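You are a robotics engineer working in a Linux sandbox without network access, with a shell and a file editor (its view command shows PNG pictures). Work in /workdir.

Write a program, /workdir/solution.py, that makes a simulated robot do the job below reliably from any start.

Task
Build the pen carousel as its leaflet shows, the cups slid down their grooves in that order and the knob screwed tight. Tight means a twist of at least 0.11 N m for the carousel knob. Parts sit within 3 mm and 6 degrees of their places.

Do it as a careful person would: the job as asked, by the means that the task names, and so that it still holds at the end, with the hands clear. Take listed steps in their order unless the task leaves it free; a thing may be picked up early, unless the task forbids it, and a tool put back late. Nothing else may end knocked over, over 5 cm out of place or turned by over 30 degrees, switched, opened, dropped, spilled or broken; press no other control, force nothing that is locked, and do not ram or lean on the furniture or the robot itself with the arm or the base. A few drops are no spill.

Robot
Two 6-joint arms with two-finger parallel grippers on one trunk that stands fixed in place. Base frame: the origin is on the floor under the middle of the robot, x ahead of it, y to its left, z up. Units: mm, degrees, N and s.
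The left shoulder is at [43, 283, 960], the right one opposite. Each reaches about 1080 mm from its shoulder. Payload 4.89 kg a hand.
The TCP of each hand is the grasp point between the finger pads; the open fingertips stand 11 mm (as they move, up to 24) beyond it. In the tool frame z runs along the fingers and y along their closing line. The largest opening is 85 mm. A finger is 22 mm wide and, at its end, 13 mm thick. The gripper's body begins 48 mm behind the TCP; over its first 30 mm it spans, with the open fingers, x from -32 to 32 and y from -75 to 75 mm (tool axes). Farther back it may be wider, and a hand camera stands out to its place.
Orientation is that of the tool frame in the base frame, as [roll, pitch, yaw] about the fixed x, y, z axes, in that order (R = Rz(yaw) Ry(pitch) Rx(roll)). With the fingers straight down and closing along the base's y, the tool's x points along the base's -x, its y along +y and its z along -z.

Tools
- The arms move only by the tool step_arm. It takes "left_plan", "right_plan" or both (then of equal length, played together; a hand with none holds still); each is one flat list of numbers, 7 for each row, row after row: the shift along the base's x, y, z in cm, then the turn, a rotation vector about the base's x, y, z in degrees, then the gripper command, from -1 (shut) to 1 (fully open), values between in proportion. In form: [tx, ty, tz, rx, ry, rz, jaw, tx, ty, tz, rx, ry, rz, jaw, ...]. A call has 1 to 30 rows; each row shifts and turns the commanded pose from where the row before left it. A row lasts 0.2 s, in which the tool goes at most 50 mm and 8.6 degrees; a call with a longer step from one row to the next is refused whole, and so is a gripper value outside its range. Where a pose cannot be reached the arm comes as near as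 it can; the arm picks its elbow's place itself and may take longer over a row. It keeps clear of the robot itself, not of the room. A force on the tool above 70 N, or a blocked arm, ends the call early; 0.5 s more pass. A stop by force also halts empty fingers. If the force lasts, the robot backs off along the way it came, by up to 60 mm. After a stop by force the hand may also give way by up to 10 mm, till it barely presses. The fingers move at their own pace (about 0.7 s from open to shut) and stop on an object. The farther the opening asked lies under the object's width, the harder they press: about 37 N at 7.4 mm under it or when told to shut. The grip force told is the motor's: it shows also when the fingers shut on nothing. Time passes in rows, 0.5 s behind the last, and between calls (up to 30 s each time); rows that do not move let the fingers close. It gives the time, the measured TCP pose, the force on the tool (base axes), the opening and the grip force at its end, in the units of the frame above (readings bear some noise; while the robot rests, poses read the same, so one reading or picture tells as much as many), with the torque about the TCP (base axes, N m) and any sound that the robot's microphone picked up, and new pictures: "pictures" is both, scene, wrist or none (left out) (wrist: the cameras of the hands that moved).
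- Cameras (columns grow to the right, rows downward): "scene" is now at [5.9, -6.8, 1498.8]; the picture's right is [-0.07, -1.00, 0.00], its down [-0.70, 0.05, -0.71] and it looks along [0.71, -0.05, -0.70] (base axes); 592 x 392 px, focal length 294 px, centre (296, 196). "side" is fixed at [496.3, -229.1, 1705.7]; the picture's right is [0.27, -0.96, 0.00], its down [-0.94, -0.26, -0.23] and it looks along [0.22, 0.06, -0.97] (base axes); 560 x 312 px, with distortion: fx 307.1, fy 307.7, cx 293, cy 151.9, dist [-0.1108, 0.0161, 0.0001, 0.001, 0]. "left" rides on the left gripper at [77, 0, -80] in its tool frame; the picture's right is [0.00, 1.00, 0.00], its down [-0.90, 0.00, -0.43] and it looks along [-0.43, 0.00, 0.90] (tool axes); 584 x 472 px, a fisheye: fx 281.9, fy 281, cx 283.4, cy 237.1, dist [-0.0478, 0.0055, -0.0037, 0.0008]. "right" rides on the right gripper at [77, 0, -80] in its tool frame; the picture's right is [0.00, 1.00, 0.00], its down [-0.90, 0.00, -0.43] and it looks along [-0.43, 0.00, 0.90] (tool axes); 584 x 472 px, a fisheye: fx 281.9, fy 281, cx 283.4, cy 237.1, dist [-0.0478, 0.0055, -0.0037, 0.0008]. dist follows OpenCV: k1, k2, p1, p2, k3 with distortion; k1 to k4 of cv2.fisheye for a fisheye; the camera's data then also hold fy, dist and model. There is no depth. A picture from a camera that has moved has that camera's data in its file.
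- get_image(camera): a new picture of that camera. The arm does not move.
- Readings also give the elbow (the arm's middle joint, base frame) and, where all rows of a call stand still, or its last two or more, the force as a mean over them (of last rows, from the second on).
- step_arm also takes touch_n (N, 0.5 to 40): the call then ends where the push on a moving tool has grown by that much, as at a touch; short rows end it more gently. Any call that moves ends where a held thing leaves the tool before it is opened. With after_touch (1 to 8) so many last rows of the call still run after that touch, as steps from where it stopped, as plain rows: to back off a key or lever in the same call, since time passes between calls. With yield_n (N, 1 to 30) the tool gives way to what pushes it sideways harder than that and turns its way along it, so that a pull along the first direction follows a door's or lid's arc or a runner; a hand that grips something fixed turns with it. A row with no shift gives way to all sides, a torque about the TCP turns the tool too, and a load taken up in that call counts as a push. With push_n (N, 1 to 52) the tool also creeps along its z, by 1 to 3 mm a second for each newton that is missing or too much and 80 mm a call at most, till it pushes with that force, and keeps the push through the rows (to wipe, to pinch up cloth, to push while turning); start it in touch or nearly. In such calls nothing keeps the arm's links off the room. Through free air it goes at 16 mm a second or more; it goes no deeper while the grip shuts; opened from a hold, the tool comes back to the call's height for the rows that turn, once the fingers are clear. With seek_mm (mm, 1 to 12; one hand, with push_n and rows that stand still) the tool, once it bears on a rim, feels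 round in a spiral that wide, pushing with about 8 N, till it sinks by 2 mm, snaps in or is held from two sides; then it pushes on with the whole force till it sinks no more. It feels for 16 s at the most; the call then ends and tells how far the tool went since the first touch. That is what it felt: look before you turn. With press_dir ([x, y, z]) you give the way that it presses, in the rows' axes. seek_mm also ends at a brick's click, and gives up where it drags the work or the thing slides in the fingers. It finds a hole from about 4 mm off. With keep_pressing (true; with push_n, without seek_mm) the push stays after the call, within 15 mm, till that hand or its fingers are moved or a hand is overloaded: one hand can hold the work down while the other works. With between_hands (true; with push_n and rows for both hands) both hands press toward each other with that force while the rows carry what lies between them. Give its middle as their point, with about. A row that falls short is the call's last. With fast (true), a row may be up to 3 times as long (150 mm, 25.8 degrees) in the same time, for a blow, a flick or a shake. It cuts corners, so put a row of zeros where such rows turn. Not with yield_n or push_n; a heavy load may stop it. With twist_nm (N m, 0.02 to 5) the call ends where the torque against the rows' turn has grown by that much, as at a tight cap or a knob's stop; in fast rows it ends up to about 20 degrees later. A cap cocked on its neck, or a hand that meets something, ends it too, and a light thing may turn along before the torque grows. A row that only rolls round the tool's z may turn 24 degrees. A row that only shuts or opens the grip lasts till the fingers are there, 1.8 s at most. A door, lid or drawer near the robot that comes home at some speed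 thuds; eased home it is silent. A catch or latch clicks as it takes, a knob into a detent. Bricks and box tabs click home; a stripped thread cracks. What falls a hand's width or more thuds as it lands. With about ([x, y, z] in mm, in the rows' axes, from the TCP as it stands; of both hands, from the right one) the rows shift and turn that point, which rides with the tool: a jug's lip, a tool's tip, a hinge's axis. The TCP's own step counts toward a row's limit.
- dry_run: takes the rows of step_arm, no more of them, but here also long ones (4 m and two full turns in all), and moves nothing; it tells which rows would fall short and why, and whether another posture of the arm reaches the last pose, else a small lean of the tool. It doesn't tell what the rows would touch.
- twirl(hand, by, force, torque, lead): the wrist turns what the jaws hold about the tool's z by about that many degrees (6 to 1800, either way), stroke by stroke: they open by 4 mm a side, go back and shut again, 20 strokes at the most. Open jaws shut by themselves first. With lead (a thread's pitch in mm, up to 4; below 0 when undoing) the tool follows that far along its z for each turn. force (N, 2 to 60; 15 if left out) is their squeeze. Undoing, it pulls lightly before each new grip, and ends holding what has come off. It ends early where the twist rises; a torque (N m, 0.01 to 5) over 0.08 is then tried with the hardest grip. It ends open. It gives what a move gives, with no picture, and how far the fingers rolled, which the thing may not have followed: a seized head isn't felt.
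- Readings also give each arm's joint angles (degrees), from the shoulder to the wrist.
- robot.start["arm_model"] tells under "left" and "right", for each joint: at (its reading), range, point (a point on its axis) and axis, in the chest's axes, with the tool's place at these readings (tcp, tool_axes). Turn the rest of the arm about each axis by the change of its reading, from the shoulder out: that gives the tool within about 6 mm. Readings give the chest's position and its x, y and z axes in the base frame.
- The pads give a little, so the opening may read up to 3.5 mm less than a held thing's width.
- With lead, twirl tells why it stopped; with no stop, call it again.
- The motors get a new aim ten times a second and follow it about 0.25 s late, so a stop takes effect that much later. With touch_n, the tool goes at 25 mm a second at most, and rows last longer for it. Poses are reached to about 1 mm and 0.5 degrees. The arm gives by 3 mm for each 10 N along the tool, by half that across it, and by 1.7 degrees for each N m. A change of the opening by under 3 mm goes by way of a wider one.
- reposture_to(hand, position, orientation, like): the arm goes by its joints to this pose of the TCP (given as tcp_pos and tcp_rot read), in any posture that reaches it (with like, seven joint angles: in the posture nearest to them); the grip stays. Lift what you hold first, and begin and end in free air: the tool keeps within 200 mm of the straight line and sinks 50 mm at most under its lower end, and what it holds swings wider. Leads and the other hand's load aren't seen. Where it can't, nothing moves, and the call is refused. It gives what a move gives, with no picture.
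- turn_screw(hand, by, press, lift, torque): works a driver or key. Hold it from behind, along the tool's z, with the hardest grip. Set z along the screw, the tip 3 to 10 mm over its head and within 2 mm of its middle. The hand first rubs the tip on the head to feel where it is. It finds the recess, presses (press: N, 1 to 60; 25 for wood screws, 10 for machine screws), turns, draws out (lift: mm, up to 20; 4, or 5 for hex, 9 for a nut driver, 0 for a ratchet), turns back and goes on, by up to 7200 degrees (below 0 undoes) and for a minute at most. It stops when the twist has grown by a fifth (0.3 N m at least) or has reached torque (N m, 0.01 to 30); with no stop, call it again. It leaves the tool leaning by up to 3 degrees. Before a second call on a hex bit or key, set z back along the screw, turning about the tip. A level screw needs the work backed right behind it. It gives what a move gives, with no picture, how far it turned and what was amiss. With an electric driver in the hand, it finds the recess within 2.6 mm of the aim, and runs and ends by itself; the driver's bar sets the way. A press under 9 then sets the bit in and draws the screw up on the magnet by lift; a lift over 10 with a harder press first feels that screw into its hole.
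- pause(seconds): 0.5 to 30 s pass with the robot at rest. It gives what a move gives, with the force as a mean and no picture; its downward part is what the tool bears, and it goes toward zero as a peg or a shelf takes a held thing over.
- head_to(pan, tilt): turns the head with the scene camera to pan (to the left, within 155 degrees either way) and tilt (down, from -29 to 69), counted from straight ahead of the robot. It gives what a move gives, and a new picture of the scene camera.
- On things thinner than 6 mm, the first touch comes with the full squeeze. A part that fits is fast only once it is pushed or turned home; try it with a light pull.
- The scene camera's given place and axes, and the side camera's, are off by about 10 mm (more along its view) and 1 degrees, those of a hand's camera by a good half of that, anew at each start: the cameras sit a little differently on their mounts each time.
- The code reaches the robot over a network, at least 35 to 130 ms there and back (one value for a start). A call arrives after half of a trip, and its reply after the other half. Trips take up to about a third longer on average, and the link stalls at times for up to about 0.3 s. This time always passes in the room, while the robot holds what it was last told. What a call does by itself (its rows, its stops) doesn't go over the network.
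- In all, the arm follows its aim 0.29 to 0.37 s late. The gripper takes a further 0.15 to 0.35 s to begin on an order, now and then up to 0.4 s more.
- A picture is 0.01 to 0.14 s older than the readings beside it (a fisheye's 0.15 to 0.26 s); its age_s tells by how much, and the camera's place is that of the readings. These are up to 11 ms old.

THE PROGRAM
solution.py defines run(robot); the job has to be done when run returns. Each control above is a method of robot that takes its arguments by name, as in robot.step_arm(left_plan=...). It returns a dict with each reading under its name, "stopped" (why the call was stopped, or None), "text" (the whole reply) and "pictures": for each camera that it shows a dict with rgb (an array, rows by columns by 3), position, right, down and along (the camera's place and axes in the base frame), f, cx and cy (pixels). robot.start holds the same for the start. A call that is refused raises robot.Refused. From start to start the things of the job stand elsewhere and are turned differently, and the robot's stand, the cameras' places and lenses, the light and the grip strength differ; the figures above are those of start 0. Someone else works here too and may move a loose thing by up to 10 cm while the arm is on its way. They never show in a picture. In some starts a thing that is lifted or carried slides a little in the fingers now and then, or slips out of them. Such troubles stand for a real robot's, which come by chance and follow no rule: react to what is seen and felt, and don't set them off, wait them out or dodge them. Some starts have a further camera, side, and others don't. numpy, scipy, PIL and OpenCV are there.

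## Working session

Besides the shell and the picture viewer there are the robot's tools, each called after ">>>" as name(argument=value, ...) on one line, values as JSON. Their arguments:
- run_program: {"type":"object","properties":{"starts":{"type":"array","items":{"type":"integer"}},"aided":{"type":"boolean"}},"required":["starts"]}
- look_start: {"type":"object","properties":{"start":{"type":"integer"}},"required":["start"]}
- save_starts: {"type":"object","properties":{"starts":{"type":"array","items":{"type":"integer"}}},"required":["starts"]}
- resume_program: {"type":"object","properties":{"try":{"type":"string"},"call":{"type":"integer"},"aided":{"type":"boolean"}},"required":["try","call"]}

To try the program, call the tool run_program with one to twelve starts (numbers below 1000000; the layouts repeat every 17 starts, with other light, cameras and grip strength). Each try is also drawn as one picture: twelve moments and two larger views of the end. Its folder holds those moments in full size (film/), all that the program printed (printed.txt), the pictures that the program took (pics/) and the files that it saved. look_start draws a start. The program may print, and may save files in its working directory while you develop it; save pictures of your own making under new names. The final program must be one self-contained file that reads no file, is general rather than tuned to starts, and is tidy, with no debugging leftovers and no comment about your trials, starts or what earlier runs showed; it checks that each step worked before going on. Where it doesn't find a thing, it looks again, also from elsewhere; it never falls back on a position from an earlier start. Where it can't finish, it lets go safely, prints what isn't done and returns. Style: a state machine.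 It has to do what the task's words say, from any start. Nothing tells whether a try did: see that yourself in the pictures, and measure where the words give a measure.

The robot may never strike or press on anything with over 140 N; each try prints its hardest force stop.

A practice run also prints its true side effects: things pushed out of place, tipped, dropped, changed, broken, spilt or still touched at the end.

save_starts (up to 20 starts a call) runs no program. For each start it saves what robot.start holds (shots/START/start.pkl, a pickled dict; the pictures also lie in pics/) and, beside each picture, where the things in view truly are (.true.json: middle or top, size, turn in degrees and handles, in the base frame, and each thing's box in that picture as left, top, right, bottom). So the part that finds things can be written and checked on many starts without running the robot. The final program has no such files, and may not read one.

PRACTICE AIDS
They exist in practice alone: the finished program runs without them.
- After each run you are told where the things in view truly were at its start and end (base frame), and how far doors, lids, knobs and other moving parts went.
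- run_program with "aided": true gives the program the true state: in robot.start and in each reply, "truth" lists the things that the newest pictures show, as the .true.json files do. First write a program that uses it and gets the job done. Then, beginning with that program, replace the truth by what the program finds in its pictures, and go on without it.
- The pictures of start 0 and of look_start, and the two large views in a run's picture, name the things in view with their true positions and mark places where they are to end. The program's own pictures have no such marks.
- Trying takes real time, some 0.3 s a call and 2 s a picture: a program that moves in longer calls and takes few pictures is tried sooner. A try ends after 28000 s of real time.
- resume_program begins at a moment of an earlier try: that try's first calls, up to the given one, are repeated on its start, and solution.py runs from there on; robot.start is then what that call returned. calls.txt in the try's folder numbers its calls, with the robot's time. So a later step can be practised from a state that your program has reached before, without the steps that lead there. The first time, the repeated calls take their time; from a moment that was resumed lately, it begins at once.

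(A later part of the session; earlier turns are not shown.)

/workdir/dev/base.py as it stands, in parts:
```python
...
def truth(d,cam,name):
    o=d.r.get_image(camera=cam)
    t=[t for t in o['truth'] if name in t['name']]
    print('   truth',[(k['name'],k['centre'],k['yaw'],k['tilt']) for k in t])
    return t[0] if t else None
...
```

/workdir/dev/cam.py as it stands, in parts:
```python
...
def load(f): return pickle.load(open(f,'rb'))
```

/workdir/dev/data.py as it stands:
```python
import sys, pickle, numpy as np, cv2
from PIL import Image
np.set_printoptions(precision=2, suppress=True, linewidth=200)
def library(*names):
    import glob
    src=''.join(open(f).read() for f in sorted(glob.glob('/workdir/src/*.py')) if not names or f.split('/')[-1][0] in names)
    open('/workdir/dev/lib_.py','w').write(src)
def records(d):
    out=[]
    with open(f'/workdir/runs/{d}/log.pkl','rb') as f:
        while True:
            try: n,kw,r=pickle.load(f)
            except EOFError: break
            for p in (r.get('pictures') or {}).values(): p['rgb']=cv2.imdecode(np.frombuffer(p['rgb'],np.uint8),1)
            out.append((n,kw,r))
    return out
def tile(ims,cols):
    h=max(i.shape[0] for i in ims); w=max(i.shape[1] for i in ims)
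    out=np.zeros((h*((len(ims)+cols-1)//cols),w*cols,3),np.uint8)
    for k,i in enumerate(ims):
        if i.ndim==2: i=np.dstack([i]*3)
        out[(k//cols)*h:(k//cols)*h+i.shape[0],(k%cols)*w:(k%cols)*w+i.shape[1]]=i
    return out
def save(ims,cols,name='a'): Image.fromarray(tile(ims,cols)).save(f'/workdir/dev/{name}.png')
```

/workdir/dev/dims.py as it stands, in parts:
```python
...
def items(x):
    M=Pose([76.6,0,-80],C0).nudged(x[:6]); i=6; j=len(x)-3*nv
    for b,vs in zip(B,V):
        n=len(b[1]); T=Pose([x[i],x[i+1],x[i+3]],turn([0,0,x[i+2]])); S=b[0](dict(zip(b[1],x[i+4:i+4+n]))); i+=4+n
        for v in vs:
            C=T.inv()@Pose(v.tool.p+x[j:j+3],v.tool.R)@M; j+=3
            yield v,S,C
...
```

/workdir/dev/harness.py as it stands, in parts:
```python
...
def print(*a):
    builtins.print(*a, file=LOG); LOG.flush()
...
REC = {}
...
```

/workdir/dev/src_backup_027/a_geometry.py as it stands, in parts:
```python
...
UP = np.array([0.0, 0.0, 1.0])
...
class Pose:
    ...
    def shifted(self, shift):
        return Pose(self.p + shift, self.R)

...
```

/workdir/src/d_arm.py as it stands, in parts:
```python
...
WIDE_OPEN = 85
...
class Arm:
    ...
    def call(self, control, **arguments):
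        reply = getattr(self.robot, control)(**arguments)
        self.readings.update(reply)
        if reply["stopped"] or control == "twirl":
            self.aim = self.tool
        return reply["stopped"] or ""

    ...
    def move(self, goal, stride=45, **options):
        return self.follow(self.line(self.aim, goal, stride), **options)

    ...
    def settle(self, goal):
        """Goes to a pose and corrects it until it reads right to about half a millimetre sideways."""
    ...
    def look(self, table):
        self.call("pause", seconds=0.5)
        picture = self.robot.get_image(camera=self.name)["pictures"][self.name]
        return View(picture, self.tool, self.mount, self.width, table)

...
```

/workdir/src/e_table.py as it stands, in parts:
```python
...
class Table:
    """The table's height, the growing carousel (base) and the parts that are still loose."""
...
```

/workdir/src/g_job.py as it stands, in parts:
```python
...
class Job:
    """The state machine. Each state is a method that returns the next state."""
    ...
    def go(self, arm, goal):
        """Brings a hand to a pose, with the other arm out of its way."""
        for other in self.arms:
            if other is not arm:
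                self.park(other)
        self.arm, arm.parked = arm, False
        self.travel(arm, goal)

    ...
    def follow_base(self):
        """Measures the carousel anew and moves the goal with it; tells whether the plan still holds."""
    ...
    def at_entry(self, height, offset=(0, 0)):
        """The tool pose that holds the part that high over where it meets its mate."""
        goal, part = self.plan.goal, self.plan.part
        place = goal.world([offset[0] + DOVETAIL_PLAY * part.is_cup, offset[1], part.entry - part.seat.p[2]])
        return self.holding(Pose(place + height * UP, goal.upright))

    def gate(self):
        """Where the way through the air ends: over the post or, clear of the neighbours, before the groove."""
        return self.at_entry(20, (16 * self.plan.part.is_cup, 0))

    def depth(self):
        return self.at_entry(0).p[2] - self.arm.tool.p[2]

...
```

View /workdir/runs/030_start192/film.png

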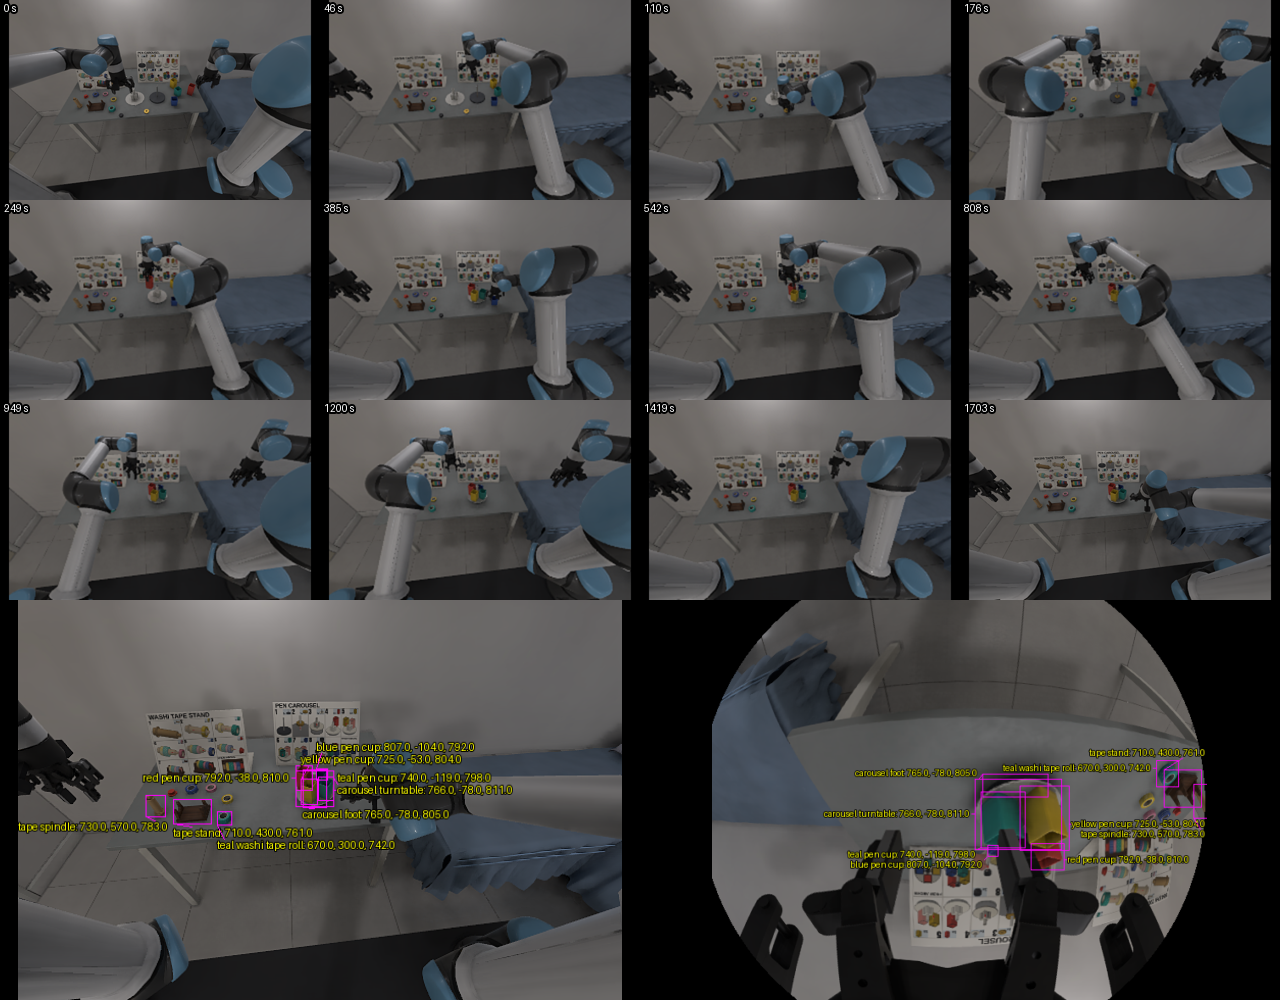

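```bash
cd /workdir && cat dev/calls.py; python3 - <<'E'
import pickle
f=open('runs/030_start192/log.pkl','rb'); L=[]
try:
    while True: L.append(pickle.load(f))
except EOFError: pass
for i in range(254,267):
    n,kw,r=L[i]
    print(i,n,{k:(v if not k.endswith('plan') else len(v)//7) for k,v in kw.items()}, r.get('right_tcp_pos'), r.get('right_tcp_rot'), r.get('right_wrist_force'), r.get('right_gripper_width'), r.get('stopped'))
print(L[263][2]['text'])
E
grep -h "knob" -A3 runs/0{24,25,26,27,28,29,30}_start*/trace.txt | grep -B1 "screw right\|screw left" | grep step_arm | awk '{print $NF}' | sort -n | tr '\n' ' '
```

```text
from data import *
rec=records(sys.argv[1]); h=sys.argv[2]
for i in range(int(sys.argv[3]),int(sys.argv[4])+1):
    n,kw,r=rec[i]
    pl=np.array(kw.get(h+'_plan',[])).reshape(-1,7)
    print(i,n,len(pl),(pl[:,:6].sum(0)*[10,10,10,1,1,1]).round(1) if len(pl) else '',{k:v for k,v in kw.items() if 'plan' not in k},r.get('time'),r.get(h+'_tcp_pos'),r.get(h+'_wrist_force'),r.get(h+'_gripper_width'),r.get(h+'_grip_force'),(r.get('stopped') or '')[:70])
254 get_image {'camera': 'right'} None None None None None
255 step_arm {'right_plan': 7} [766.4, -78.3, 928.6] [-179.9, 0.0, -63.3] [0.9, -0.1, 0.0] 30.8 None
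256 step_arm {'right_plan': 2} [766.2, -77.9, 918.8] [-179.9, 0.0, -63.2] [-0.1, 0.5, -0.2] 30.8 None
257 pause {'seconds': 0.5} [766.2, -77.9, 918.8] [-179.9, 0.0, -63.2] [0.4, 0.3, 0.2] 30.8 None
258 get_image {'camera': 'right'} None None None None None
259 step_arm {'right_plan': 1} [765.9, -79.2, 913.8] [-179.9, 0.0, -63.2] [0.9, -0.1, 0.1] 30.8 None
260 step_arm {'right_plan': 1} [766.1, -77.3, 913.9] [-179.9, 0.0, -63.2] [-0.3, -0.5, 0.0] 30.8 None
261 step_arm {'right_plan': 1} [765.9, -78.3, 912.7] [-179.9, 0.0, -63.2] [0.0, -0.5, 0.4] 30.8 None
262 step_arm {'right_plan': 18, 'touch_n': 2.5} [765.3, -78.1, 903.2] [-180.0, -0.1, -63.6] [-1.6, 1.3, -1.5] 30.8 stopped in row 17 (right hand): the force on the tool changed by as much as was asked; the commanded pose now lies on the row's line, as far along as the tool got
263 twirl {'hand': 'right', 'by': 720, 'lead': 1.25, 'force': 15, 'torque': 0.2} [764.3, -78.9, 902.7] [-179.5, 0.1, -134.1] [0.5, 0.0, 0.2] 7.0 the grip shut on nothing
264 pause {'seconds': 0.5} [764.3, -78.9, 902.7] [-179.5, 0.1, -134.1] [-0.4, -0.2, -0.7] 7.0 None
265 get_image {'camera': 'right'} None None None None None
266 step_arm {'right_plan': 2} [764.6, -77.6, 933.8] [-179.4, 0.1, -134.1] [-0.3, -0.5, 0.5] 49.0 None
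time: 486.2
left_tcp_pos: [478.9, 517.7, 1079.6]
left_tcp_rot: [180.0, 0.1, -179.9]
left_wrist_force: [0.4, -0.7, -0.5]
left_mean force: [-0.02, -0.24, -0.09]
left_moment: [-0.01, 0.03, 0.01]
left_gripper_width: 38.4
left_grip_force: 0.0
left_joint angles: [-31.3, -10.8, 0.0, 109.0, 98.3, 90.0, -31.2]
left_elbow: [-4.3, 370.2, 1375.4]
right_tcp_pos: [764.3, -78.9, 902.7]
right_tcp_rot: [-179.5, 0.1, -134.1]
right_wrist_force: [0.5, 0.0, 0.2]
right_mean force: [-0.58, 0.82, -0.07]
right_moment: [0.05, 0.03, 0.0]
right_gripper_width: 7.0
right_grip_force: 33.0
right_joint angles: [16.1, 44.3, 0.0, 63.5, 108.1, 90.4, -29.8]
right_elbow: [343.8, -329.4, 1261.0]
chest position: [-0.0, 0.1, 959.9]
chest axes: [[1.0, 0.0, 0.0], [0.0, 1.0, 0.0], [0.0, 0.0, 1.0]]
head pan, tilt: [-5.5, 45.6]
heard: thud
fingers rolled: 250.0
strokes: 2
stopped: the grip shut on nothing
1.0 1.0 1.2 1.2 1.3 1.3 1.3 1.4 1.4 1.4 1.4 1.5 1.5 1.6 1.6 1.6 1.6 1.7 1.7 1.8 1.9 1.9 2.0 2.0 2.0 2.0 2.0 2.1 2.1 2.1 2.2 2.2 2.2 2.2 2.2 2.3 2.4 2.5 2.6 2.7 2.7 2.7 2.7 2.9 3.1 3.7 3.7 5.0 5.1 5.1 5.1 5.4 5.4 5.4 5.5 5.5 5.6 5.6 5.6 5.6 5.8 5.8 5.8 5.9 5.9 6.0 6.0 6.0 6.1 6.1 6.1 6.2 6.2 6.4 6.5 6.5 6.8 
```

```bash
cd /workdir; cat dev/pics.py
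```

```text
"""pics.py COLS RUN:i ...: pictures of several runs -> a.png"""
from data import *
ims=[]; cache={}
for a in sys.argv[2:]:
    d,i=a.split(':'); rec=cache.setdefault(d,None) or records(d); cache[d]=rec; i=int(i)
    while not rec[i][2].get('pictures'): i+=1
    ims.append(list(rec[i][2]['pictures'].values())[0]['rgb'][::-1,::-1])
save(ims,int(sys.argv[1]))
```

```bash
cd /workdir && python3 dev/pics.py 3 030_start192:254 030_start192:258 030_start192:265 2>&1 | tail -1; for d in runs/02[4-9]_start* runs/030_start*; do echo -n "${d#runs/} "; awk '/take (left|right) knob/{f=1} f&&/step_arm 5/&&!t{t=1; gsub(/[][,]/,""); for(i=1;i<=NF;i++) if($i=="F") printf "take %s ", $(i-1)} f&&/load True/{l=$0} f&&/step_arm 2.5/{s=$0} f&&/screw (left|right)/{gsub(/[][,]/," ",l); gsub(/[][,]/," ",s); n=split(l,a," "); printf "load %s z %s | ", a[3], a[8]; sub(/.*step_arm 2.5/,"",s); printf "%s", s; g=1} g&&/twirl/&&!u{u=1; gsub(/[][,]/," "); sub(/.*twirl/,""); printf " || %s %s %s %s", $1,$2,$3,$4} g&&/track knob/{gsub(/[][,]/," "); printf " knobz %s", $8; exit}' $d/trace.txt | tr -s ' '; echo; done
```

```text
024_start118 take 757.7 load 0.47 z 27.68 | STOP 749.8 -198.1 906.9 F 0.0 -0.4 0.6 M -0.01 0.0 -0.02 depth 2.2 || 749.3 -198.1 904.7 F knobz 873.44
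024_start119 take 758.3 load 0.59 z 27.6 | STOP 733.5 -95.4 906.0 F 0.5 -1.0 -0.9 M -0.01 0.01 0.04 depth 2.4 || 734.2 -96.6 904.5 F knobz 873.57
024_start120 take 757.1 load 0.51 z 28.35 | STOP 753.5 -28.0 906.3 F 0.4 0.6 0.1 M 0.03 -0.01 0.01 depth 2.1 || 752.9 -26.7 903.7 F knobz 872.29
024_start121 take 757.4 load 0.56 z 27.93 | STOP 757.0 -64.9 905.4 F 0.6 1.6 0.6 M 0.0 -0.02 0.02 depth 2.6 || 756.9 -62.6 904.5 F knobz 871.97
024_start122 take 758.2 load 0.49 z 28.48 | STOP 730.0 -60.1 902.8 F -1.5 -2.5 0.0 M -0.03 0.02 0.0 depth 6.5 || 730.1 -60.1 900.8 F knobz 872.27
024_start123 take 755.9 load 0.54 z 26.75 | STOP 708.8 -61.9 902.3 F 1.1 -1.2 0.4 M 0.0 -0.03 0.03 depth 5.1 || 708.6 -61.8 900.6 F knobz 872.56
024_start124 take 757.6 load 0.53 z 27.69 | STOP 765.7 -78.5 905.8 F -0.6 0.1 -0.1 M -0.03 -0.01 0.01 depth 2.7 || 765.5 -78.3 903.3 F knobz 873.58
024_start125 take 756.9 load 0.47 z 27.95 | STOP 827.6 -143.3 906.9 F -0.6 -0.8 1.4 M 0.0 0.03 -0.01 depth 1.6 || 827.2 -143.6 905.5 F knobz 873.56
024_start126 take 755.6 load 0.49 z 28.24 | STOP 742.5 -73.9 906.7 F -0.3 1.3 0.9 M -0.01 0.01 -0.01 depth 2.0 || 742.3 -73.2 904.8 F knobz 873.53
025_start127 take 758.7 load 0.55 z 27.46 | STOP 817.1 -116.1 906.3 F -0.2 -1.1 0.0 M 0.03 0.05 -0.01 depth 2.0 || 816.0 -115.5 904.5 F knobz 873.89
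025_start128 take 758.1 load 0.56 z 27.21 | STOP 748.0 -47.1 906.1 F 0.1 0.6 -0.2 M -0.02 0.01 0.0 depth 1.6 || 748.4 -46.2 905.0 F knobz 873.17
025_start129 take 757.9 load 0.53 z 28.63 | STOP 827.3 -140.1 906.8 F -1.0 1.1 0.8 M 0.04 0.02 -0.02 depth 2.5 || 826.9 -139.2 906.4 F knobz 873.22
025_start130 take 756.9 load 0.48 z 26.68 | STOP 663.1 -69.5 906.3 F 0.2 1.5 0.4 M 0.01 0.0 -0.02 depth 1.3 || 662.5 -69.6 904.5 F knobz 873.83
025_start131 take 757.0 load 0.5 z 28.98 | STOP 730.7 -61.8 908.5 F -0.1 0.6 1.3 M 0.02 0.0 0.04 depth 1.6 || 729.7 -59.9 907.1 F knobz 873.22
025_start132 take 758.9 load 0.47 z 28.79 | STOP 789.6 -98.2 903.5 F -2.5 -0.1 0.5 M -0.01 -0.09 -0.04 depth 6.1 || 789.8 -98.8 900.8 F knobz 872.46
025_start133 take 757.3 load 0.52 z 28.17 | STOP 743.3 -62.4 903.2 F -1.9 0.2 0.2 M 0.03 0.09 0.0 depth 5.9 || 743.1 -62.8 901.5 F knobz 872.5
025_start134 take 756.7 load 0.46 z 27.68 | STOP 828.5 -141.2 906.5 F 0.7 -0.3 0.1 M 0.01 0.01 -0.02 depth 2.2 || 828.2 -141.0 903.8 F knobz 873.51
025_start135 take 758.1 load 0.53 z 27.18 | STOP 749.4 -197.8 904.4 F 0.1 0.0 -1.4 M -0.01 0.02 0.01 depth 3.7 || 749.2 -197.6 902.6 F knobz 874.02
025_start136 take 756.5 load 0.51 z 28.29 | STOP 735.1 -97.0 907.0 F -0.2 0.8 -0.1 M 0.0 0.0 -0.01 depth 1.7 || 733.8 -95.7 905.4 F knobz 872.98
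025_start137 
025_start138 take 758.0 load 0.51 z 27.18 | STOP 757.9 -63.3 905.7 F 0.2 0.7 0.0 M -0.01 0.0 0.0 depth 2.0 || 757.5 -62.7 903.3 F knobz 873.22
026_start137 take 758.4 load 0.47 z 27.49 | STOP 733.0 27.4 902.8 F -0.8 0.5 -0.7 M 0.02 -0.09 -0.01 depth 5.4 || 733.0 27.9 900.6 F knobz 872.8
026_start139 take 757.9 load 0.5 z 28.05 | STOP 730.2 -60.9 903.2 F -1.6 -1.6 -0.3 M -0.05 0.08 -0.04 depth 6.0 || 730.0 -60.5 900.3 F knobz 872.52
026_start140 take 758.6 load 0.65 z 27.39 | STOP 708.7 -62.2 906.7 F 0.8 0.5 -0.4 M 0.01 -0.01 0.0 depth 1.5 || 709.0 -62.2 904.5 F knobz 873.9
026_start141 take 757.9 load 0.5 z 27.22 | STOP 764.9 -77.4 902.7 F -2.6 1.3 -1.0 M 0.04 0.02 0.01 depth 5.4 || 765.2 -78.8 900.5 F knobz 873.18
026_start142 take 755.2 load 0.57 z 28.4 | STOP 815.6 -104.7 906.9 F 0.3 0.2 0.5 M 0.02 0.02 -0.01 depth 1.9 || 815.0 -104.6 904.5 F knobz 873.48
026_start143 take 756.9 load 0.6 z 27.35 | STOP 743.0 -73.0 906.5 F -0.3 -0.5 0.9 M 0.0 0.0 -0.01 depth 1.2 || 741.9 -73.8 904.1 F knobz 873.57
026_start144 take 757.9 load 0.53 z 26.9 | STOP 828.0 -130.8 905.9 F 1.2 0.8 1.2 M 0.03 -0.01 -0.02 depth 1.4 || 829.7 -128.6 903.9 F knobz 873.01
026_start145 take 755.8 load 0.49 z 27.74 | STOP 748.9 -46.4 902.7 F 0.3 0.4 -2.0 M -0.05 -0.02 0.02 depth 5.8 || 748.9 -46.2 901.7 F knobz 873.23
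026_start146 take 758.0 load 0.51 z 28.26 | STOP 827.7 -140.5 906.0 F 0.6 0.6 -0.2 M 0.0 -0.01 -0.02 depth 2.7 || 827.7 -139.9 905.2 F knobz 872.57
026_start147 take 758.1 load 0.52 z 28.01 | STOP 663.6 -70.3 907.1 F -0.1 1.3 0.0 M 0.01 0.03 -0.02 depth 1.2 || 663.2 -70.9 904.9 F knobz 873.3
026_start148 take 757.2 load 0.53 z 28.9 | STOP 730.7 -60.8 907.1 F 0.0 -0.4 -0.6 M 0.01 -0.03 -0.01 depth 2.1 || 730.2 -60.1 904.5 F knobz 872.7
026_start149 take 755.5 load 0.61 z 27.59 | STOP 790.3 -99.0 902.1 F 0.3 -0.7 0.0 M -0.03 0.01 -0.03 depth 5.9 || 790.3 -99.9 900.3 F knobz 872.29
027_start150 take 755.3 load 0.52 z 28.19 | STOP 743.7 -62.4 906.4 F -0.8 0.3 1.0 M -0.03 0.02 0.01 depth 2.4 || 742.9 -62.5 903.7 F knobz 872.59
027_start151 take 756.3 load 0.55 z 27.67 | STOP 828.5 -128.9 906.3 F -0.4 0.1 -0.1 M -0.03 0.0 0.01 depth 2.2 || 826.4 -129.2 903.7 F knobz 873.54
027_start152 take 759.0 load 0.44 z 27.58 | STOP 748.6 -198.5 907.1 F 0.5 1.3 0.7 M 0.02 -0.05 -0.02 depth 2.0 || 748.9 -197.8 904.9 F knobz 873.85
027_start153 take 756.6 load 0.53 z 28.12 | STOP 735.6 -97.3 907.4 F -0.6 0.6 -0.8 M 0.02 0.02 0.01 depth 1.4 || 734.1 -96.8 906.2 F knobz 873.35
027_start154 
027_start155 take 755.9 load 0.49 z 27.21 | STOP 756.2 -64.5 906.2 F -0.1 1.0 1.8 M 0.02 -0.02 -0.02 depth 1.6 || 757.2 -62.7 904.2 F knobz 872.87
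027_start156 take 758.6 load 0.53 z 29.23 | STOP 729.9 -60.1 903.9 F -1.1 1.2 -1.0 M 0.01 -0.02 0.01 depth 6.4 || 729.7 -60.5 900.5 F knobz 872.58
027_start157 take 759.1 load 0.66 z 24.2 | STOP 708.4 -61.7 903.5 F 0.5 -1.9 0.6 M -0.01 -0.01 0.0 depth 1.4 || 708.9 -62.4 900.9 F knobz 873.64
027_start158 take 757.4 load 0.51 z 28.7 | STOP 765.7 -76.6 906.5 F -0.2 -0.7 0.3 M 0.0 -0.01 -0.01 depth 2.9 || 765.3 -77.8 906.0 F knobz 873.32
027_start159 take 755.8 load 0.49 z 27.53 | STOP 825.7 -144.0 906.1 F -0.8 -0.2 -0.1 M 0.01 0.02 -0.02 depth 1.4 || 824.9 -140.9 905.1 F knobz 872.32
027_start160 take 756.1 load 0.56 z 27.31 | STOP 741.7 -73.4 902.3 F -1.0 0.7 0.1 M -0.01 0.02 0.03 depth 5.6 || 741.9 -73.9 900.0 F knobz 872.78
027_start161 take 755.9 load 0.52 z 29.5 | STOP 817.1 -105.4 908.4 F -0.2 1.4 0.6 M -0.02 0.01 0.0 depth 1.9 || 815.3 -104.7 906.8 F knobz 873.46
028_start154 take 756.2 load 0.52 z 27.68 | STOP 753.0 -27.1 902.6 F -1.0 0.4 0.0 M 0.02 0.0 0.03 depth 5.6 || 752.7 -26.3 900.8 F knobz 872.76
028_start162 take 758.0 load 0.52 z 27.89 | STOP 748.2 -45.5 902.8 F 0.4 0.1 -1.1 M 0.01 -0.06 -0.02 depth 6.2 || 749.0 -45.7 900.8 F knobz 873.26
028_start163 take 758.4 load 0.53 z 28.24 | STOP 827.9 -222.6 906.1 F -0.7 -0.2 -0.6 M 0.0 -0.01 0.02 depth 3.1 || 828.4 -222.5 904.2 F knobz 872.8
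028_start164 take 757.5 load 0.5 z 27.82 | STOP 661.9 -69.5 902.6 F -2.0 -0.3 -3.6 M 0.01 0.04 -0.01 depth 5.8 || 662.1 -70.7 903.0 F knobz 873.39
028_start165 take 756.5 load 0.51 z 28.05 | STOP 729.7 -60.1 902.3 F -0.4 0.3 0.4 M 0.03 -0.05 0.02 depth 6.0 || 729.4 -60.1 900.5 F knobz 872.21
028_start166 take 757.1 load 0.48 z 28.01 | STOP 790.0 -99.1 902.3 F -1.5 2.1 0.1 M 0.04 0.03 0.0 depth 6.5 || 790.2 -98.9 899.3 F knobz 871.76
028_start167 take 758.0 load 0.54 z 27.99 | STOP 743.3 -62.5 902.8 F -0.3 -1.8 0.2 M -0.04 0.05 -0.01 depth 6.0 || 743.1 -62.3 900.3 F knobz 872.1
028_start168 
028_start169 take 756.3 load 0.47 z 28.33 | STOP 748.7 -196.9 903.8 F -0.3 2.7 -1.1 M 0.02 -0.02 0.0 depth 5.6 || 748.6 -197.9 902.0 F knobz 873.01
028_start170 take 757.0 load 0.53 z 29.01 | STOP 735.2 -97.5 908.7 F -0.5 1.0 0.1 M 0.03 0.01 0.02 depth 1.7 || 734.0 -95.8 907.2 F knobz 874.08
028_start171 take 757.4 load 0.44 z 28.63 | STOP 755.0 -26.7 908.0 F -0.1 0.2 0.7 M 0.01 0.03 -0.01 depth 1.3 || 752.7 -26.1 906.8 F knobz 873.42
028_start172 take 756.4 load 0.63 z 28.29 | STOP 758.3 -64.0 906.7 F -0.3 0.2 1.1 M 0.05 0.03 0.0 depth 2.0 || 757.0 -62.9 905.1 F knobz 873.04
029_start173 take 757.0 load 0.56 z 27.68 | STOP 730.2 -59.3 906.3 F -0.5 -1.2 0.1 M -0.01 0.0 0.0 depth 2.3 || 730.6 -59.9 903.4 F knobz 872.68
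029_start174 take 757.7 load 0.6 z 28.44 | STOP 708.5 -61.8 905.6 F 0.1 0.5 -0.3 M -0.03 0.02 0.0 depth 3.7 || 708.7 -62.3 903.7 F knobz 873.68
029_start175 take 756.7 load 0.55 z 26.64 | STOP 764.9 -78.2 902.4 F -0.1 -1.1 0.8 M 0.0 -0.03 0.03 depth 5.0 || 765.0 -78.0 899.4 F knobz 872.36
029_start176 take 757.6 load 0.61 z 27.51 | STOP 826.3 -142.5 902.9 F 0.7 0.4 0.3 M 0.0 0.05 -0.01 depth 5.5 || 826.6 -143.0 900.2 F knobz 872.79
029_start177 take 756.8 load 0.48 z 28.27 | STOP 742.1 -74.9 906.6 F -0.6 0.6 0.8 M 0.0 -0.02 -0.02 depth 2.2 || 741.8 -72.8 905.8 F knobz 872.87
029_start178 take 756.1 load 0.49 z 27.32 | STOP 828.0 -128.4 905.5 F -0.1 0.5 0.0 M 0.05 -0.01 0.01 depth 2.1 || 827.8 -127.8 904.0 F knobz 873.57
029_start179 take 756.9 load 0.53 z 27.21 | STOP 748.8 -45.4 902.3 F 0.3 0.6 0.9 M 0.02 -0.05 -0.02 depth 5.6 || 748.7 -45.7 900.7 F knobz 872.74
029_start180 take 756.9 load 0.45 z 27.49 | STOP 827.7 -140.5 902.2 F -0.8 0.2 0.1 M 0.0 0.01 0.01 depth 6.1 || 827.9 -140.6 901.1 F knobz 872.71
029_start181 take 755.7 load 0.48 z 28.35 | STOP 662.5 -70.4 906.8 F 0.7 1.0 0.4 M 0.06 0.02 0.0 depth 2.2 || 660.9 -70.9 904.6 F knobz 875.2
029_start182 take 757.2 load 0.41 z 27.48 | STOP 730.2 -58.8 902.8 F -0.3 0.3 -3.0 M 0.01 0.01 -0.03 depth 5.8 || 730.2 -60.1 903.8 F knobz 873.35
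029_start183 take 758.1 load 0.51 z 29. | STOP 789.8 -99.0 903.5 F -4.4 -2.0 -0.8 M 0.03 -0.13 -0.02 depth 6.8 || 789.6 -98.8 901.4 F knobz 872.59
029_start184 take 756.4 load 0.56 z 28.5 | STOP 743.5 -61.9 906.4 F 0.4 1.1 -0.3 M -0.02 0.0 -0.02 depth 2.7 || 743.1 -62.3 903.6 F knobz 872.78
030_start185 take 757.6 load 0.56 z 27.54 | STOP 828.5 -128.3 902.8 F 0.2 -0.8 0.0 M 0.03 0.06 -0.02 depth 5.5 || 828.3 -128.1 901.4 F knobz 873.02
030_start186 take 757.1 load 0.56 z 27.09 | STOP 748.2 -196.8 907.2 F 0.8 -0.4 -0.9 M 0.01 0.01 0.01 depth 1.0 || 749.0 -197.7 905.5 F knobz 873.58
030_start187 take 757.6 load 0.56 z 27.22 | STOP 733.7 -96.4 901.8 F -0.6 0.7 -0.6 M 0.06 -0.01 0.02 depth 6.1 || 734.2 -97.4 899.4 F knobz 872.46
030_start188 take 757.5 load 0.55 z 27.41 | STOP 754.0 -27.2 906.3 F -0.2 1.2 -0.7 M 0.04 -0.01 0.04 depth 1.8 || 753.5 -27.0 903.5 F knobz 873.67
030_start189 take 757.2 load 0.56 z 27.6 | 756.6 -63.0 903.3 F -0.1 -0.1 0.5 M 0.04 0.01 0.0 depth 5.1 || 756.7 -63.2 900.4 F knobz 872.47
030_start190 take 757.0 load 0.57 z 28.63 | STOP 729.3 -59.9 906.6 F 1.3 -0.3 0.4 M 0.01 -0.03 0.0 depth 2.7 || 730.0 -60.0 904.9 F knobz 872.01
030_start191 take 756.8 load 0.64 z 27.78 | STOP 709.9 -62.0 907.7 F 0.3 -0.8 -0.8 M 0.01 0.02 0.01 depth 1.0 || 709.1 -62.3 905.5 F knobz 873.94
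030_start192 take 755.8 load 0.59 z 28.03 | STOP 765.3 -78.1 903.2 F -1.6 1.3 -1.5 M 0.06 0.02 0.02 depth 5.4 || STOP 764.3 -78.9 902.7 knobz 875.17
030_start193 take 755.5 load 0.56 z 28.53 | STOP 826.4 -136.5 902.8 F -0.3 0.1 -0.1 M 0.01 0.03 -0.03 depth 6.2 || 826.2 -136.1 901.1 F knobz 871.82
030_start194 take 756.6 load 0.56 z 27.97 | STOP 742.0 -73.4 903.3 F -2.4 -0.4 0.9 M 0.02 0.03 0.0 depth 5.1 || 741.7 -73.5 901.1 F knobz 872.68
030_start195 take 757.2 load 0.5 z 27.22 | STOP 816.9 -120.0 906.7 F -0.3 1.4 -0.5 M -0.01 -0.04 0.0 depth 1.5 || 815.8 -120.6 905.5 F knobz 873.78
030_start196 take 757.5 load 0.55 z 28.04 | STOP 750.3 -45.3 907.6 F 0.0 0.3 -0.7 M 0.0 0.03 0.03 depth 1.3 || 749.4 -46.1 906.1 F knobz 873.86
```

View /workdir/dev/a.png

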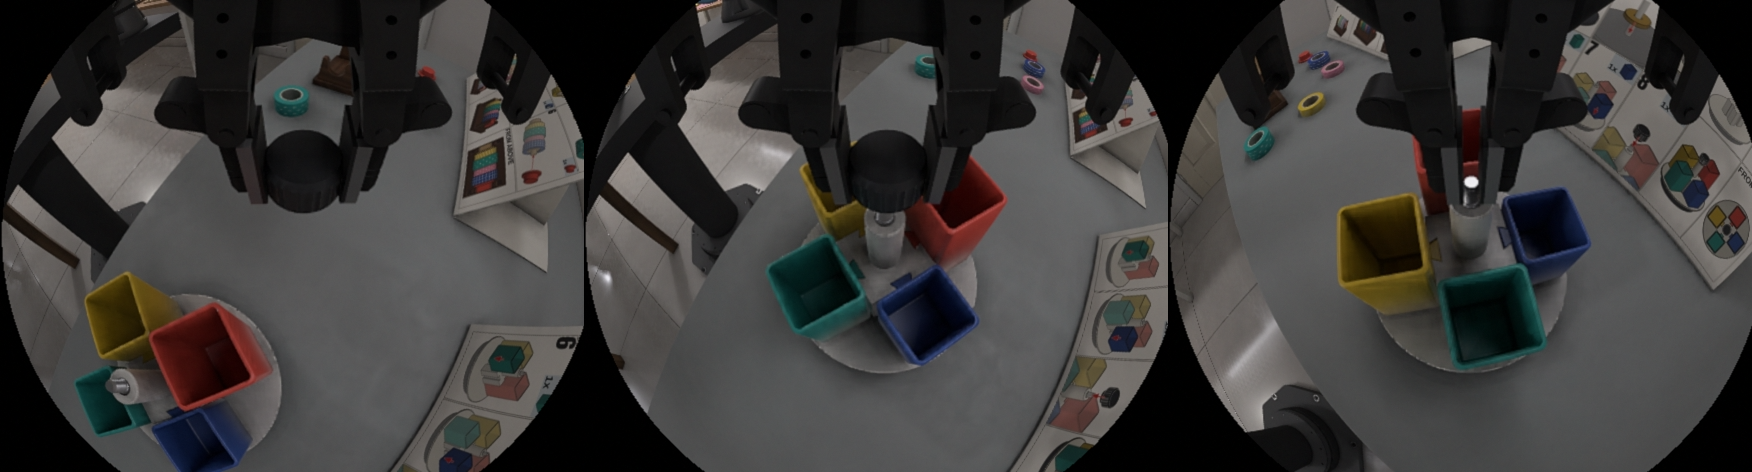

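```bash
cd /workdir && cat dev/data.py | head -40; cat dev/extra_knob.py; python3 - <<'E'
import sys; sys.path.insert(0,'dev')
import pickle,glob,re
for d in sorted(glob.glob('runs/030_start*'))+['runs/028_start164','runs/029_start182']:
    f=open(d+'/log.pkl','rb'); out=[]
    try:
        while True:
            n,kw,r=pickle.load(f)
            if n=='twirl':
                h=kw['hand']; out.append((r.get('fingers rolled'),r.get('strokes'),r[h+'_tcp_pos'][2],r[h+'_joint angles'][-1]))
            elif n=='step_arm' and not out and 'touch_n' in kw:
                h='left' if 'left_plan' in kw else 'right'; last=r[h+'_joint angles'][-1]
            if n=='start': rng=r['arm_model']['right']['range']
    except EOFError: pass
    print(d[5:],last,out, re.findall(r'track knob True .*? (\d+\.?\d*) *\]  ',open(d+'/trace.txt').read()))
print(rng)
E
```

```text
import sys, pickle, numpy as np, cv2
from PIL import Image
np.set_printoptions(precision=2, suppress=True, linewidth=200)
def library(*names):
    import glob
    src=''.join(open(f).read() for f in sorted(glob.glob('/workdir/src/*.py')) if not names or f.split('/')[-1][0] in names)
    open('/workdir/dev/lib_.py','w').write(src)
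def records(d):
    out=[]
    with open(f'/workdir/runs/{d}/log.pkl','rb') as f:
        while True:
            try: n,kw,r=pickle.load(f)
            except EOFError: break
            for p in (r.get('pictures') or {}).values(): p['rgb']=cv2.imdecode(np.frombuffer(p['rgb'],np.uint8),1)
            out.append((n,kw,r))
    return out
def tile(ims,cols):
    h=max(i.shape[0] for i in ims); w=max(i.shape[1] for i in ims)
    out=np.zeros((h*((len(ims)+cols-1)//cols),w*cols,3),np.uint8)
    for k,i in enumerate(ims):
        if i.ndim==2: i=np.dstack([i]*3)
        out[(k//cols)*h:(k//cols)*h+i.shape[0],(k%cols)*w:(k%cols)*w+i.shape[1]]=i
    return out
def save(ims,cols,name='a'): Image.fromarray(tile(ims,cols)).save(f'/workdir/dev/{name}.png')
# knob experiment on the bare post
_cal = Table.calibrate
def calibrate(s, v, m):
    _cal(s, v, m); s.loose.insert(0, s.loose.pop())
Table.calibrate = calibrate
_choose = Job.choose
def choose(s):
    return None if s.table.built else _choose(s)
Job.choose = choose
_entry = Job.at_entry
X = {'tilt': True, 'jam': True, 'lost': True}
def at_entry(s, height, offset=(0, 0)):
    t = _entry(s, height, offset)
    if X['tilt']:
        k = t @ s.arm.load.pose
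        t = s.holding(k.nudged(np.r_[0, 0, 0, 0, TILT, 0]))
    return t
Job.at_entry = at_entry
_tw = Job.twirl
def twirl(s, angle, **o):
    r = _tw(s, angle, **o); X['tilt'] = False
    print('   TWIRL', angle, s.arm.readings['stopped'], s.arm.readings['text'].split('\n')[-4:], s.arm.width)
    if X['jam'] and not r: X['jam'] = False; return True
    if not X['jam'] and X['lost'] and angle > 0 and not r:
        X['lost'] = False; raise Trouble('test')
    return r
Job.twirl = twirl
_run = run
def run(robot):
    global TILT
    TILT = 8 if robot.start['left_tcp_pos'][0] % 0.2 < 0.1 else 15
    print('TILT', TILT)
    _run(robot)
030_start185 -79.2 [(720.0, 5, 901.4, 101.1), (720.0, 5, 898.7, 100.8), (667.0, 6, 897.5, 40.1)] ['729.74', '873.02', '870.85', '868.06']
030_start186 -99.9 [(720.0, 5, 905.5, 80.1), (720.0, 5, 899.7, 81.0), (720.0, 5, 897.1, 80.1), (199.0, 3, 895.4, 92.3)] ['730.06', '873.58', '871.02', '868.52', '867.96']
030_start187 -87.6 [(720.0, 5, 899.4, 92.1), (720.0, 5, 898.3, 92.1), (720.0, 5, 896.2, 92.0), (1.0, 2, 895.1, 98.5)] ['729.47', '872.46', '869.94', '867.58', '867.56']
030_start188 -82.8 [(720.0, 5, 903.5, 97.3), (720.0, 5, 900.2, 97.0), (720.0, 5, 896.6, 96.7), (236.0, 4, 896.2, -15.2)] ['729.64', '873.67', '871.04', '868.6', '868.08']
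030_start189 -87.7 [(720.0, 5, 900.4, 92.2), (720.0, 5, 898.2, 91.5), (720.0, 5, 896.3, 91.9), (9.0, 2, 895.4, 113.7)] ['729.57', '872.47', '869.9', '867.6', '867.54']
030_start190 110.8 [(720.0, 5, 904.9, 110.3), (720.0, 5, 897.1, 110.2), (720.0, 5, 895.8, 109.9), (17.0, 2, 895.8, -29.4)] ['729.35', '729.29', '729.27', '872.01', '869.81', '867.34', '867.46']
030_start191 69.0 [(720.0, 5, 905.5, -111.6), (720.0, 5, 899.9, -111.6), (720.0, 5, 897.5, -112.0), (228.0, 4, 896.0, 9.6)] ['730.12', '873.94', '871.54', '868.89', '868.47']
030_start192 -100.3 [(250.0, 2, 902.7, -29.8)] ['729.33', '746.35', '746.04']
030_start193 -80.1 [(720.0, 5, 901.1, 100.1), (720.0, 5, 897.5, 100.0), (720.0, 5, 894.4, 100.4), (1.0, 2, 894.9, 109.0)] ['729.22', '871.82', '869.24', '866.63', '866.69']
030_start194 117.8 [(720.0, 5, 901.1, -62.0), (720.0, 6, 898.6, -62.2), (672.0, 7, 896.4, -0.1)] ['729.44', '872.68', '869.84', '867.63']
030_start195 -110.1 [(720.0, 5, 905.5, 70.0), (720.0, 5, 900.1, 70.5), (720.0, 5, 898.0, 70.9), (207.0, 3, 895.9, 90.3)] ['729.89', '873.78', '871.73', '869.3', '867.81']
030_start196 -103.1 [(720.0, 5, 906.1, 77.2), (720.0, 5, 899.9, 78.0), (720.0, 5, 897.5, 77.6), (200.0, 3, 895.6, 87.1)] ['729.97', '873.86', '871.38', '868.82', '867.75']
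028_start164 -86.9 [(720.0, 5, 903.0, 93.8), (720.0, 5, 899.9, 93.8), (720.0, 5, 896.9, 93.6), (240.0, 3, 896.7, 96.1)] ['729.45', '873.39', '871.07', '868.41', '867.58']
029_start182 -71.1 [(720.0, 5, 903.8, 109.5), (720.0, 5, 899.4, 109.2), (720.0, 5, 896.2, 109.6), (167.0, 3, 896.2, 89.9)] ['730.12', '729.99', '729.97', '873.35', '870.93', '868.42', '867.71']
[[-170.0, 170.0], [-95.0, 112.0], [0.0, 0.0], [2.0, 164.0], [-66.0, 273.0], [-170.0, 170.0], [-175.0, 175.0]]
```

```bash
cd /workdir && cp -r src dev/src_backup_030 && cat > dev/extra_knob2.py <<'E'
# knob experiment on the bare post: what happens on the way down, under a press, and in the first turn
_cal = Table.calibrate
def calibrate(s, v, m):
    _cal(s, v, m); s.loose.insert(0, s.loose.pop())
Table.calibrate = calibrate
def say(s, what, look=False):
    arm = s.arm; arm.call('pause', seconds=1.0); r = arm.readings; extra = ''
    if look:
        s.look(); t = REC['r'].truth.get('carousel knob'); f = REC['r'].truth.get('carousel foot')
        extra = 'TRUE %s tilt %s yaw %s foot %s' % (t['centre'], t['tilt'], t['yaw'], f['centre'])
    print('  X %-10s tcp %s depth %.1f F %s M %s w %.1f j %s %s' % (what, r[arm.name + '_tcp_pos'], s.depth(), r[arm.name + '_mean force'], r[arm.name + '_moment'], arm.width, r[arm.name + '_joint angles'][-1], extra))
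def rows(s, n, roll=0, dz=0, **o):
    arm = s.arm; jaw = 2 * arm.opening / WIDE_OPEN - 1
    st = arm.call('step_arm', **{arm.name + '_plan': [0, 0, dz / 10, 0, 0, -roll, jaw] * n}, **o); arm.aim = arm.tool
    print('  X rows', n, roll, o, st, arm.readings['time'])
def mate(s):
    arm = s.arm
    s.go(arm, s.gate())
    for k, offset in enumerate([(0, 0), (0.8, 0), (0, 0.8), (-0.8, 0), (0, -0.8), (1.5, 0), (0, -1.5), (0, 0), (0.8, 0), (0, 0.8)]):
        print(' X OFFSET', offset)
        arm.move(s.at_entry(8), stride=10)
        s.views[1:] = [s.look()]
        s.follow_base()
        arm.settle(s.at_entry(4, offset))
        for _ in range(3):
            arm.move(arm.aim.shifted((s.depth() - 7) * UP), stride=0.6, touch_n=2.5)
            if s.depth() > -2: break
        say(s, 'touched', True)
        rows(s, 10, push_n=4); say(s, 'pressed', True)
        if k >= 7:
            j = arm.readings[arm.name + '_joint angles'][-1]; n = int(min(160 - j, 200) // 12)
            rows(s, n, roll=12, push_n=4); say(s, 'rolled', True)
            arm.move(arm.aim.shifted(3 * UP), stride=0.5, touch_n=4); say(s, 'pulled', True)
            rows(s, n, roll=-12); rows(s, min(3, int((j + 165) // 12)) or 1, roll=-12); say(s, 'unrolled', True)
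        arm.move(arm.aim.shifted(3 * UP), stride=0.5, touch_n=4); say(s, 'pulled')
        arm.move(arm.aim.shifted((s.depth() + 8) * UP), stride=1, touch_n=10)
    return None
Job.mate = mate
E
cp dev/extra_knob2.py dev/extra.py && ./build.sh && cat build.sh
```

```text
2078 solution.py
#!/bin/bash
# build.sh [final]: joins src/*.py (and the dev harness) into solution.py
cd /workdir
if [ "$1" = final ]; then cat src/*.py > solution.py; else cat src/*.py dev/harness.py dev/extra.py > solution.py 2>/dev/null; fi
python3 -m pyflakes solution.py 2>/dev/null | grep -v "imported but unused\|redefinition"
python3 -m py_compile solution.py && wc -l solution.py
```

>>> run_program(starts=[192,164], aided=true)

```text
start 192: the program ran to its end; ended at 459 s after 272 calls; force stops 0; side effects: none; picture: runs/031_start192/film.png
truly, at the start (base frame, mm): carousel foot middle [765.0, -78.0, 805.0], turned -105.0 degrees; bearing ring middle [619.0, 23.0, 734.0], turned 37.0 degrees; carousel turntable middle [782.0, 121.0, 786.0], turned -98.0 degrees; red pen cup middle [791.0, -388.0, 780.0], turned 141.0 degrees; yellow pen cup middle [898.0, -248.0, 774.0], turned 34.0 degrees; teal pen cup middle [790.0, -264.0, 768.0], turned -155.0 degrees; blue pen cup middle [683.0, -212.0, 762.0], turned 177.0 degrees; carousel knob middle [592.0, 219.0, 743.0], turned 59.0 degrees; teal washi tape roll middle [670.0, 300.0, 742.0], turned -90.0 degrees; yellow washi tape roll middle [780.0, 305.0, 737.0], turned -90.0 degrees; tape stand middle [710.0, 430.0, 761.0], turned -90.0 degrees
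truly, at the end (base frame, mm): carousel foot middle [767.0, -79.0, 805.0], turned -105.0 degrees; bearing ring middle [619.0, 23.0, 734.0], turned 37.0 degrees; carousel turntable middle [782.0, 121.0, 786.0], turned -98.0 degrees; red pen cup middle [791.0, -388.0, 780.0], turned 141.0 degrees; yellow pen cup middle [898.0, -248.0, 774.0], turned 34.0 degrees; teal pen cup middle [790.0, -264.0, 768.0], turned -155.0 degrees; blue pen cup middle [683.0, -212.0, 762.0], turned 177.0 degrees; carousel knob middle [767.0, -79.0, 888.0], turned 67.0 degrees; tape spindle middle [730.0, 570.0, 783.0], turned -90.0 degrees; tape stand middle [710.0, 430.0, 761.0], turned -90.0 degrees; teal washi tape roll middle [670.0, 300.0, 742.0], turned -90.0 degrees
built 0 t 459.0

start 164: the program ran to its end; ended at 435 s after 269 calls; force stops 0; side effects: none; picture: runs/031_start164/film.png
truly, at the start (base frame, mm): carousel foot middle [662.0, -70.0, 805.0], turned 33.0 degrees; bearing ring middle [717.0, -249.0, 734.0], turned -177.0 degrees; carousel turntable middle [813.0, 151.0, 786.0], turned -158.0 degrees; red pen cup middle [829.0, -117.0, 780.0], turned -110.0 degrees; yellow pen cup middle [903.0, -224.0, 774.0], turned 104.0 degrees; teal pen cup middle [805.0, -310.0, 768.0], turned -131.0 degrees; blue pen cup middle [641.0, -254.0, 762.0], turned 120.0 degrees; carousel knob middle [665.0, 179.0, 743.0], turned -122.0 degrees; teal washi tape roll middle [670.0, 300.0, 742.0], turned -90.0 degrees; yellow washi tape roll middle [780.0, 305.0, 737.0], turned -90.0 degrees; tape stand middle [710.0, 430.0, 761.0], turned -90.0 degrees; pink washi tape roll middle [860.0, 390.0, 737.0], turned -90.0 degrees; blue washi tape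 roll middle [860.0, 475.0, 740.0], turned -90.0 degrees; tape spindle middle [730.0, 570.0, 783.0], turned -90.0 degrees; tape stand leaflet middle [1039.0, 430.0, 863.0], turned -90.0 degrees; spindle cap middle [850.0, 560.0, 739.0], turned -90.0 degrees
truly, at the end (base frame, mm): carousel foot middle [660.0, -70.0, 805.0], turned 33.0 degrees; bearing ring middle [717.0, -249.0, 734.0], turned -177.0 degrees; carousel turntable middle [813.0, 151.0, 786.0], turned -158.0 degrees; red pen cup middle [829.0, -117.0, 780.0], turned -110.0 degrees; yellow pen cup middle [903.0, -224.0, 774.0], turned 104.0 degrees; teal pen cup middle [805.0, -310.0, 768.0], turned -131.0 degrees; blue pen cup middle [641.0, -254.0, 762.0], turned 120.0 degrees; carousel knob middle [743.0, 15.0, 743.0], turned -80.0 degrees; tape spindle middle [730.0, 570.0, 783.0], turned -90.0 degrees; tape stand middle [710.0, 430.0, 761.0], turned -90.0 degrees; teal washi tape roll middle [670.0, 300.0, 742.0], turned -90.0 degrees
built 0 t 435.3
```

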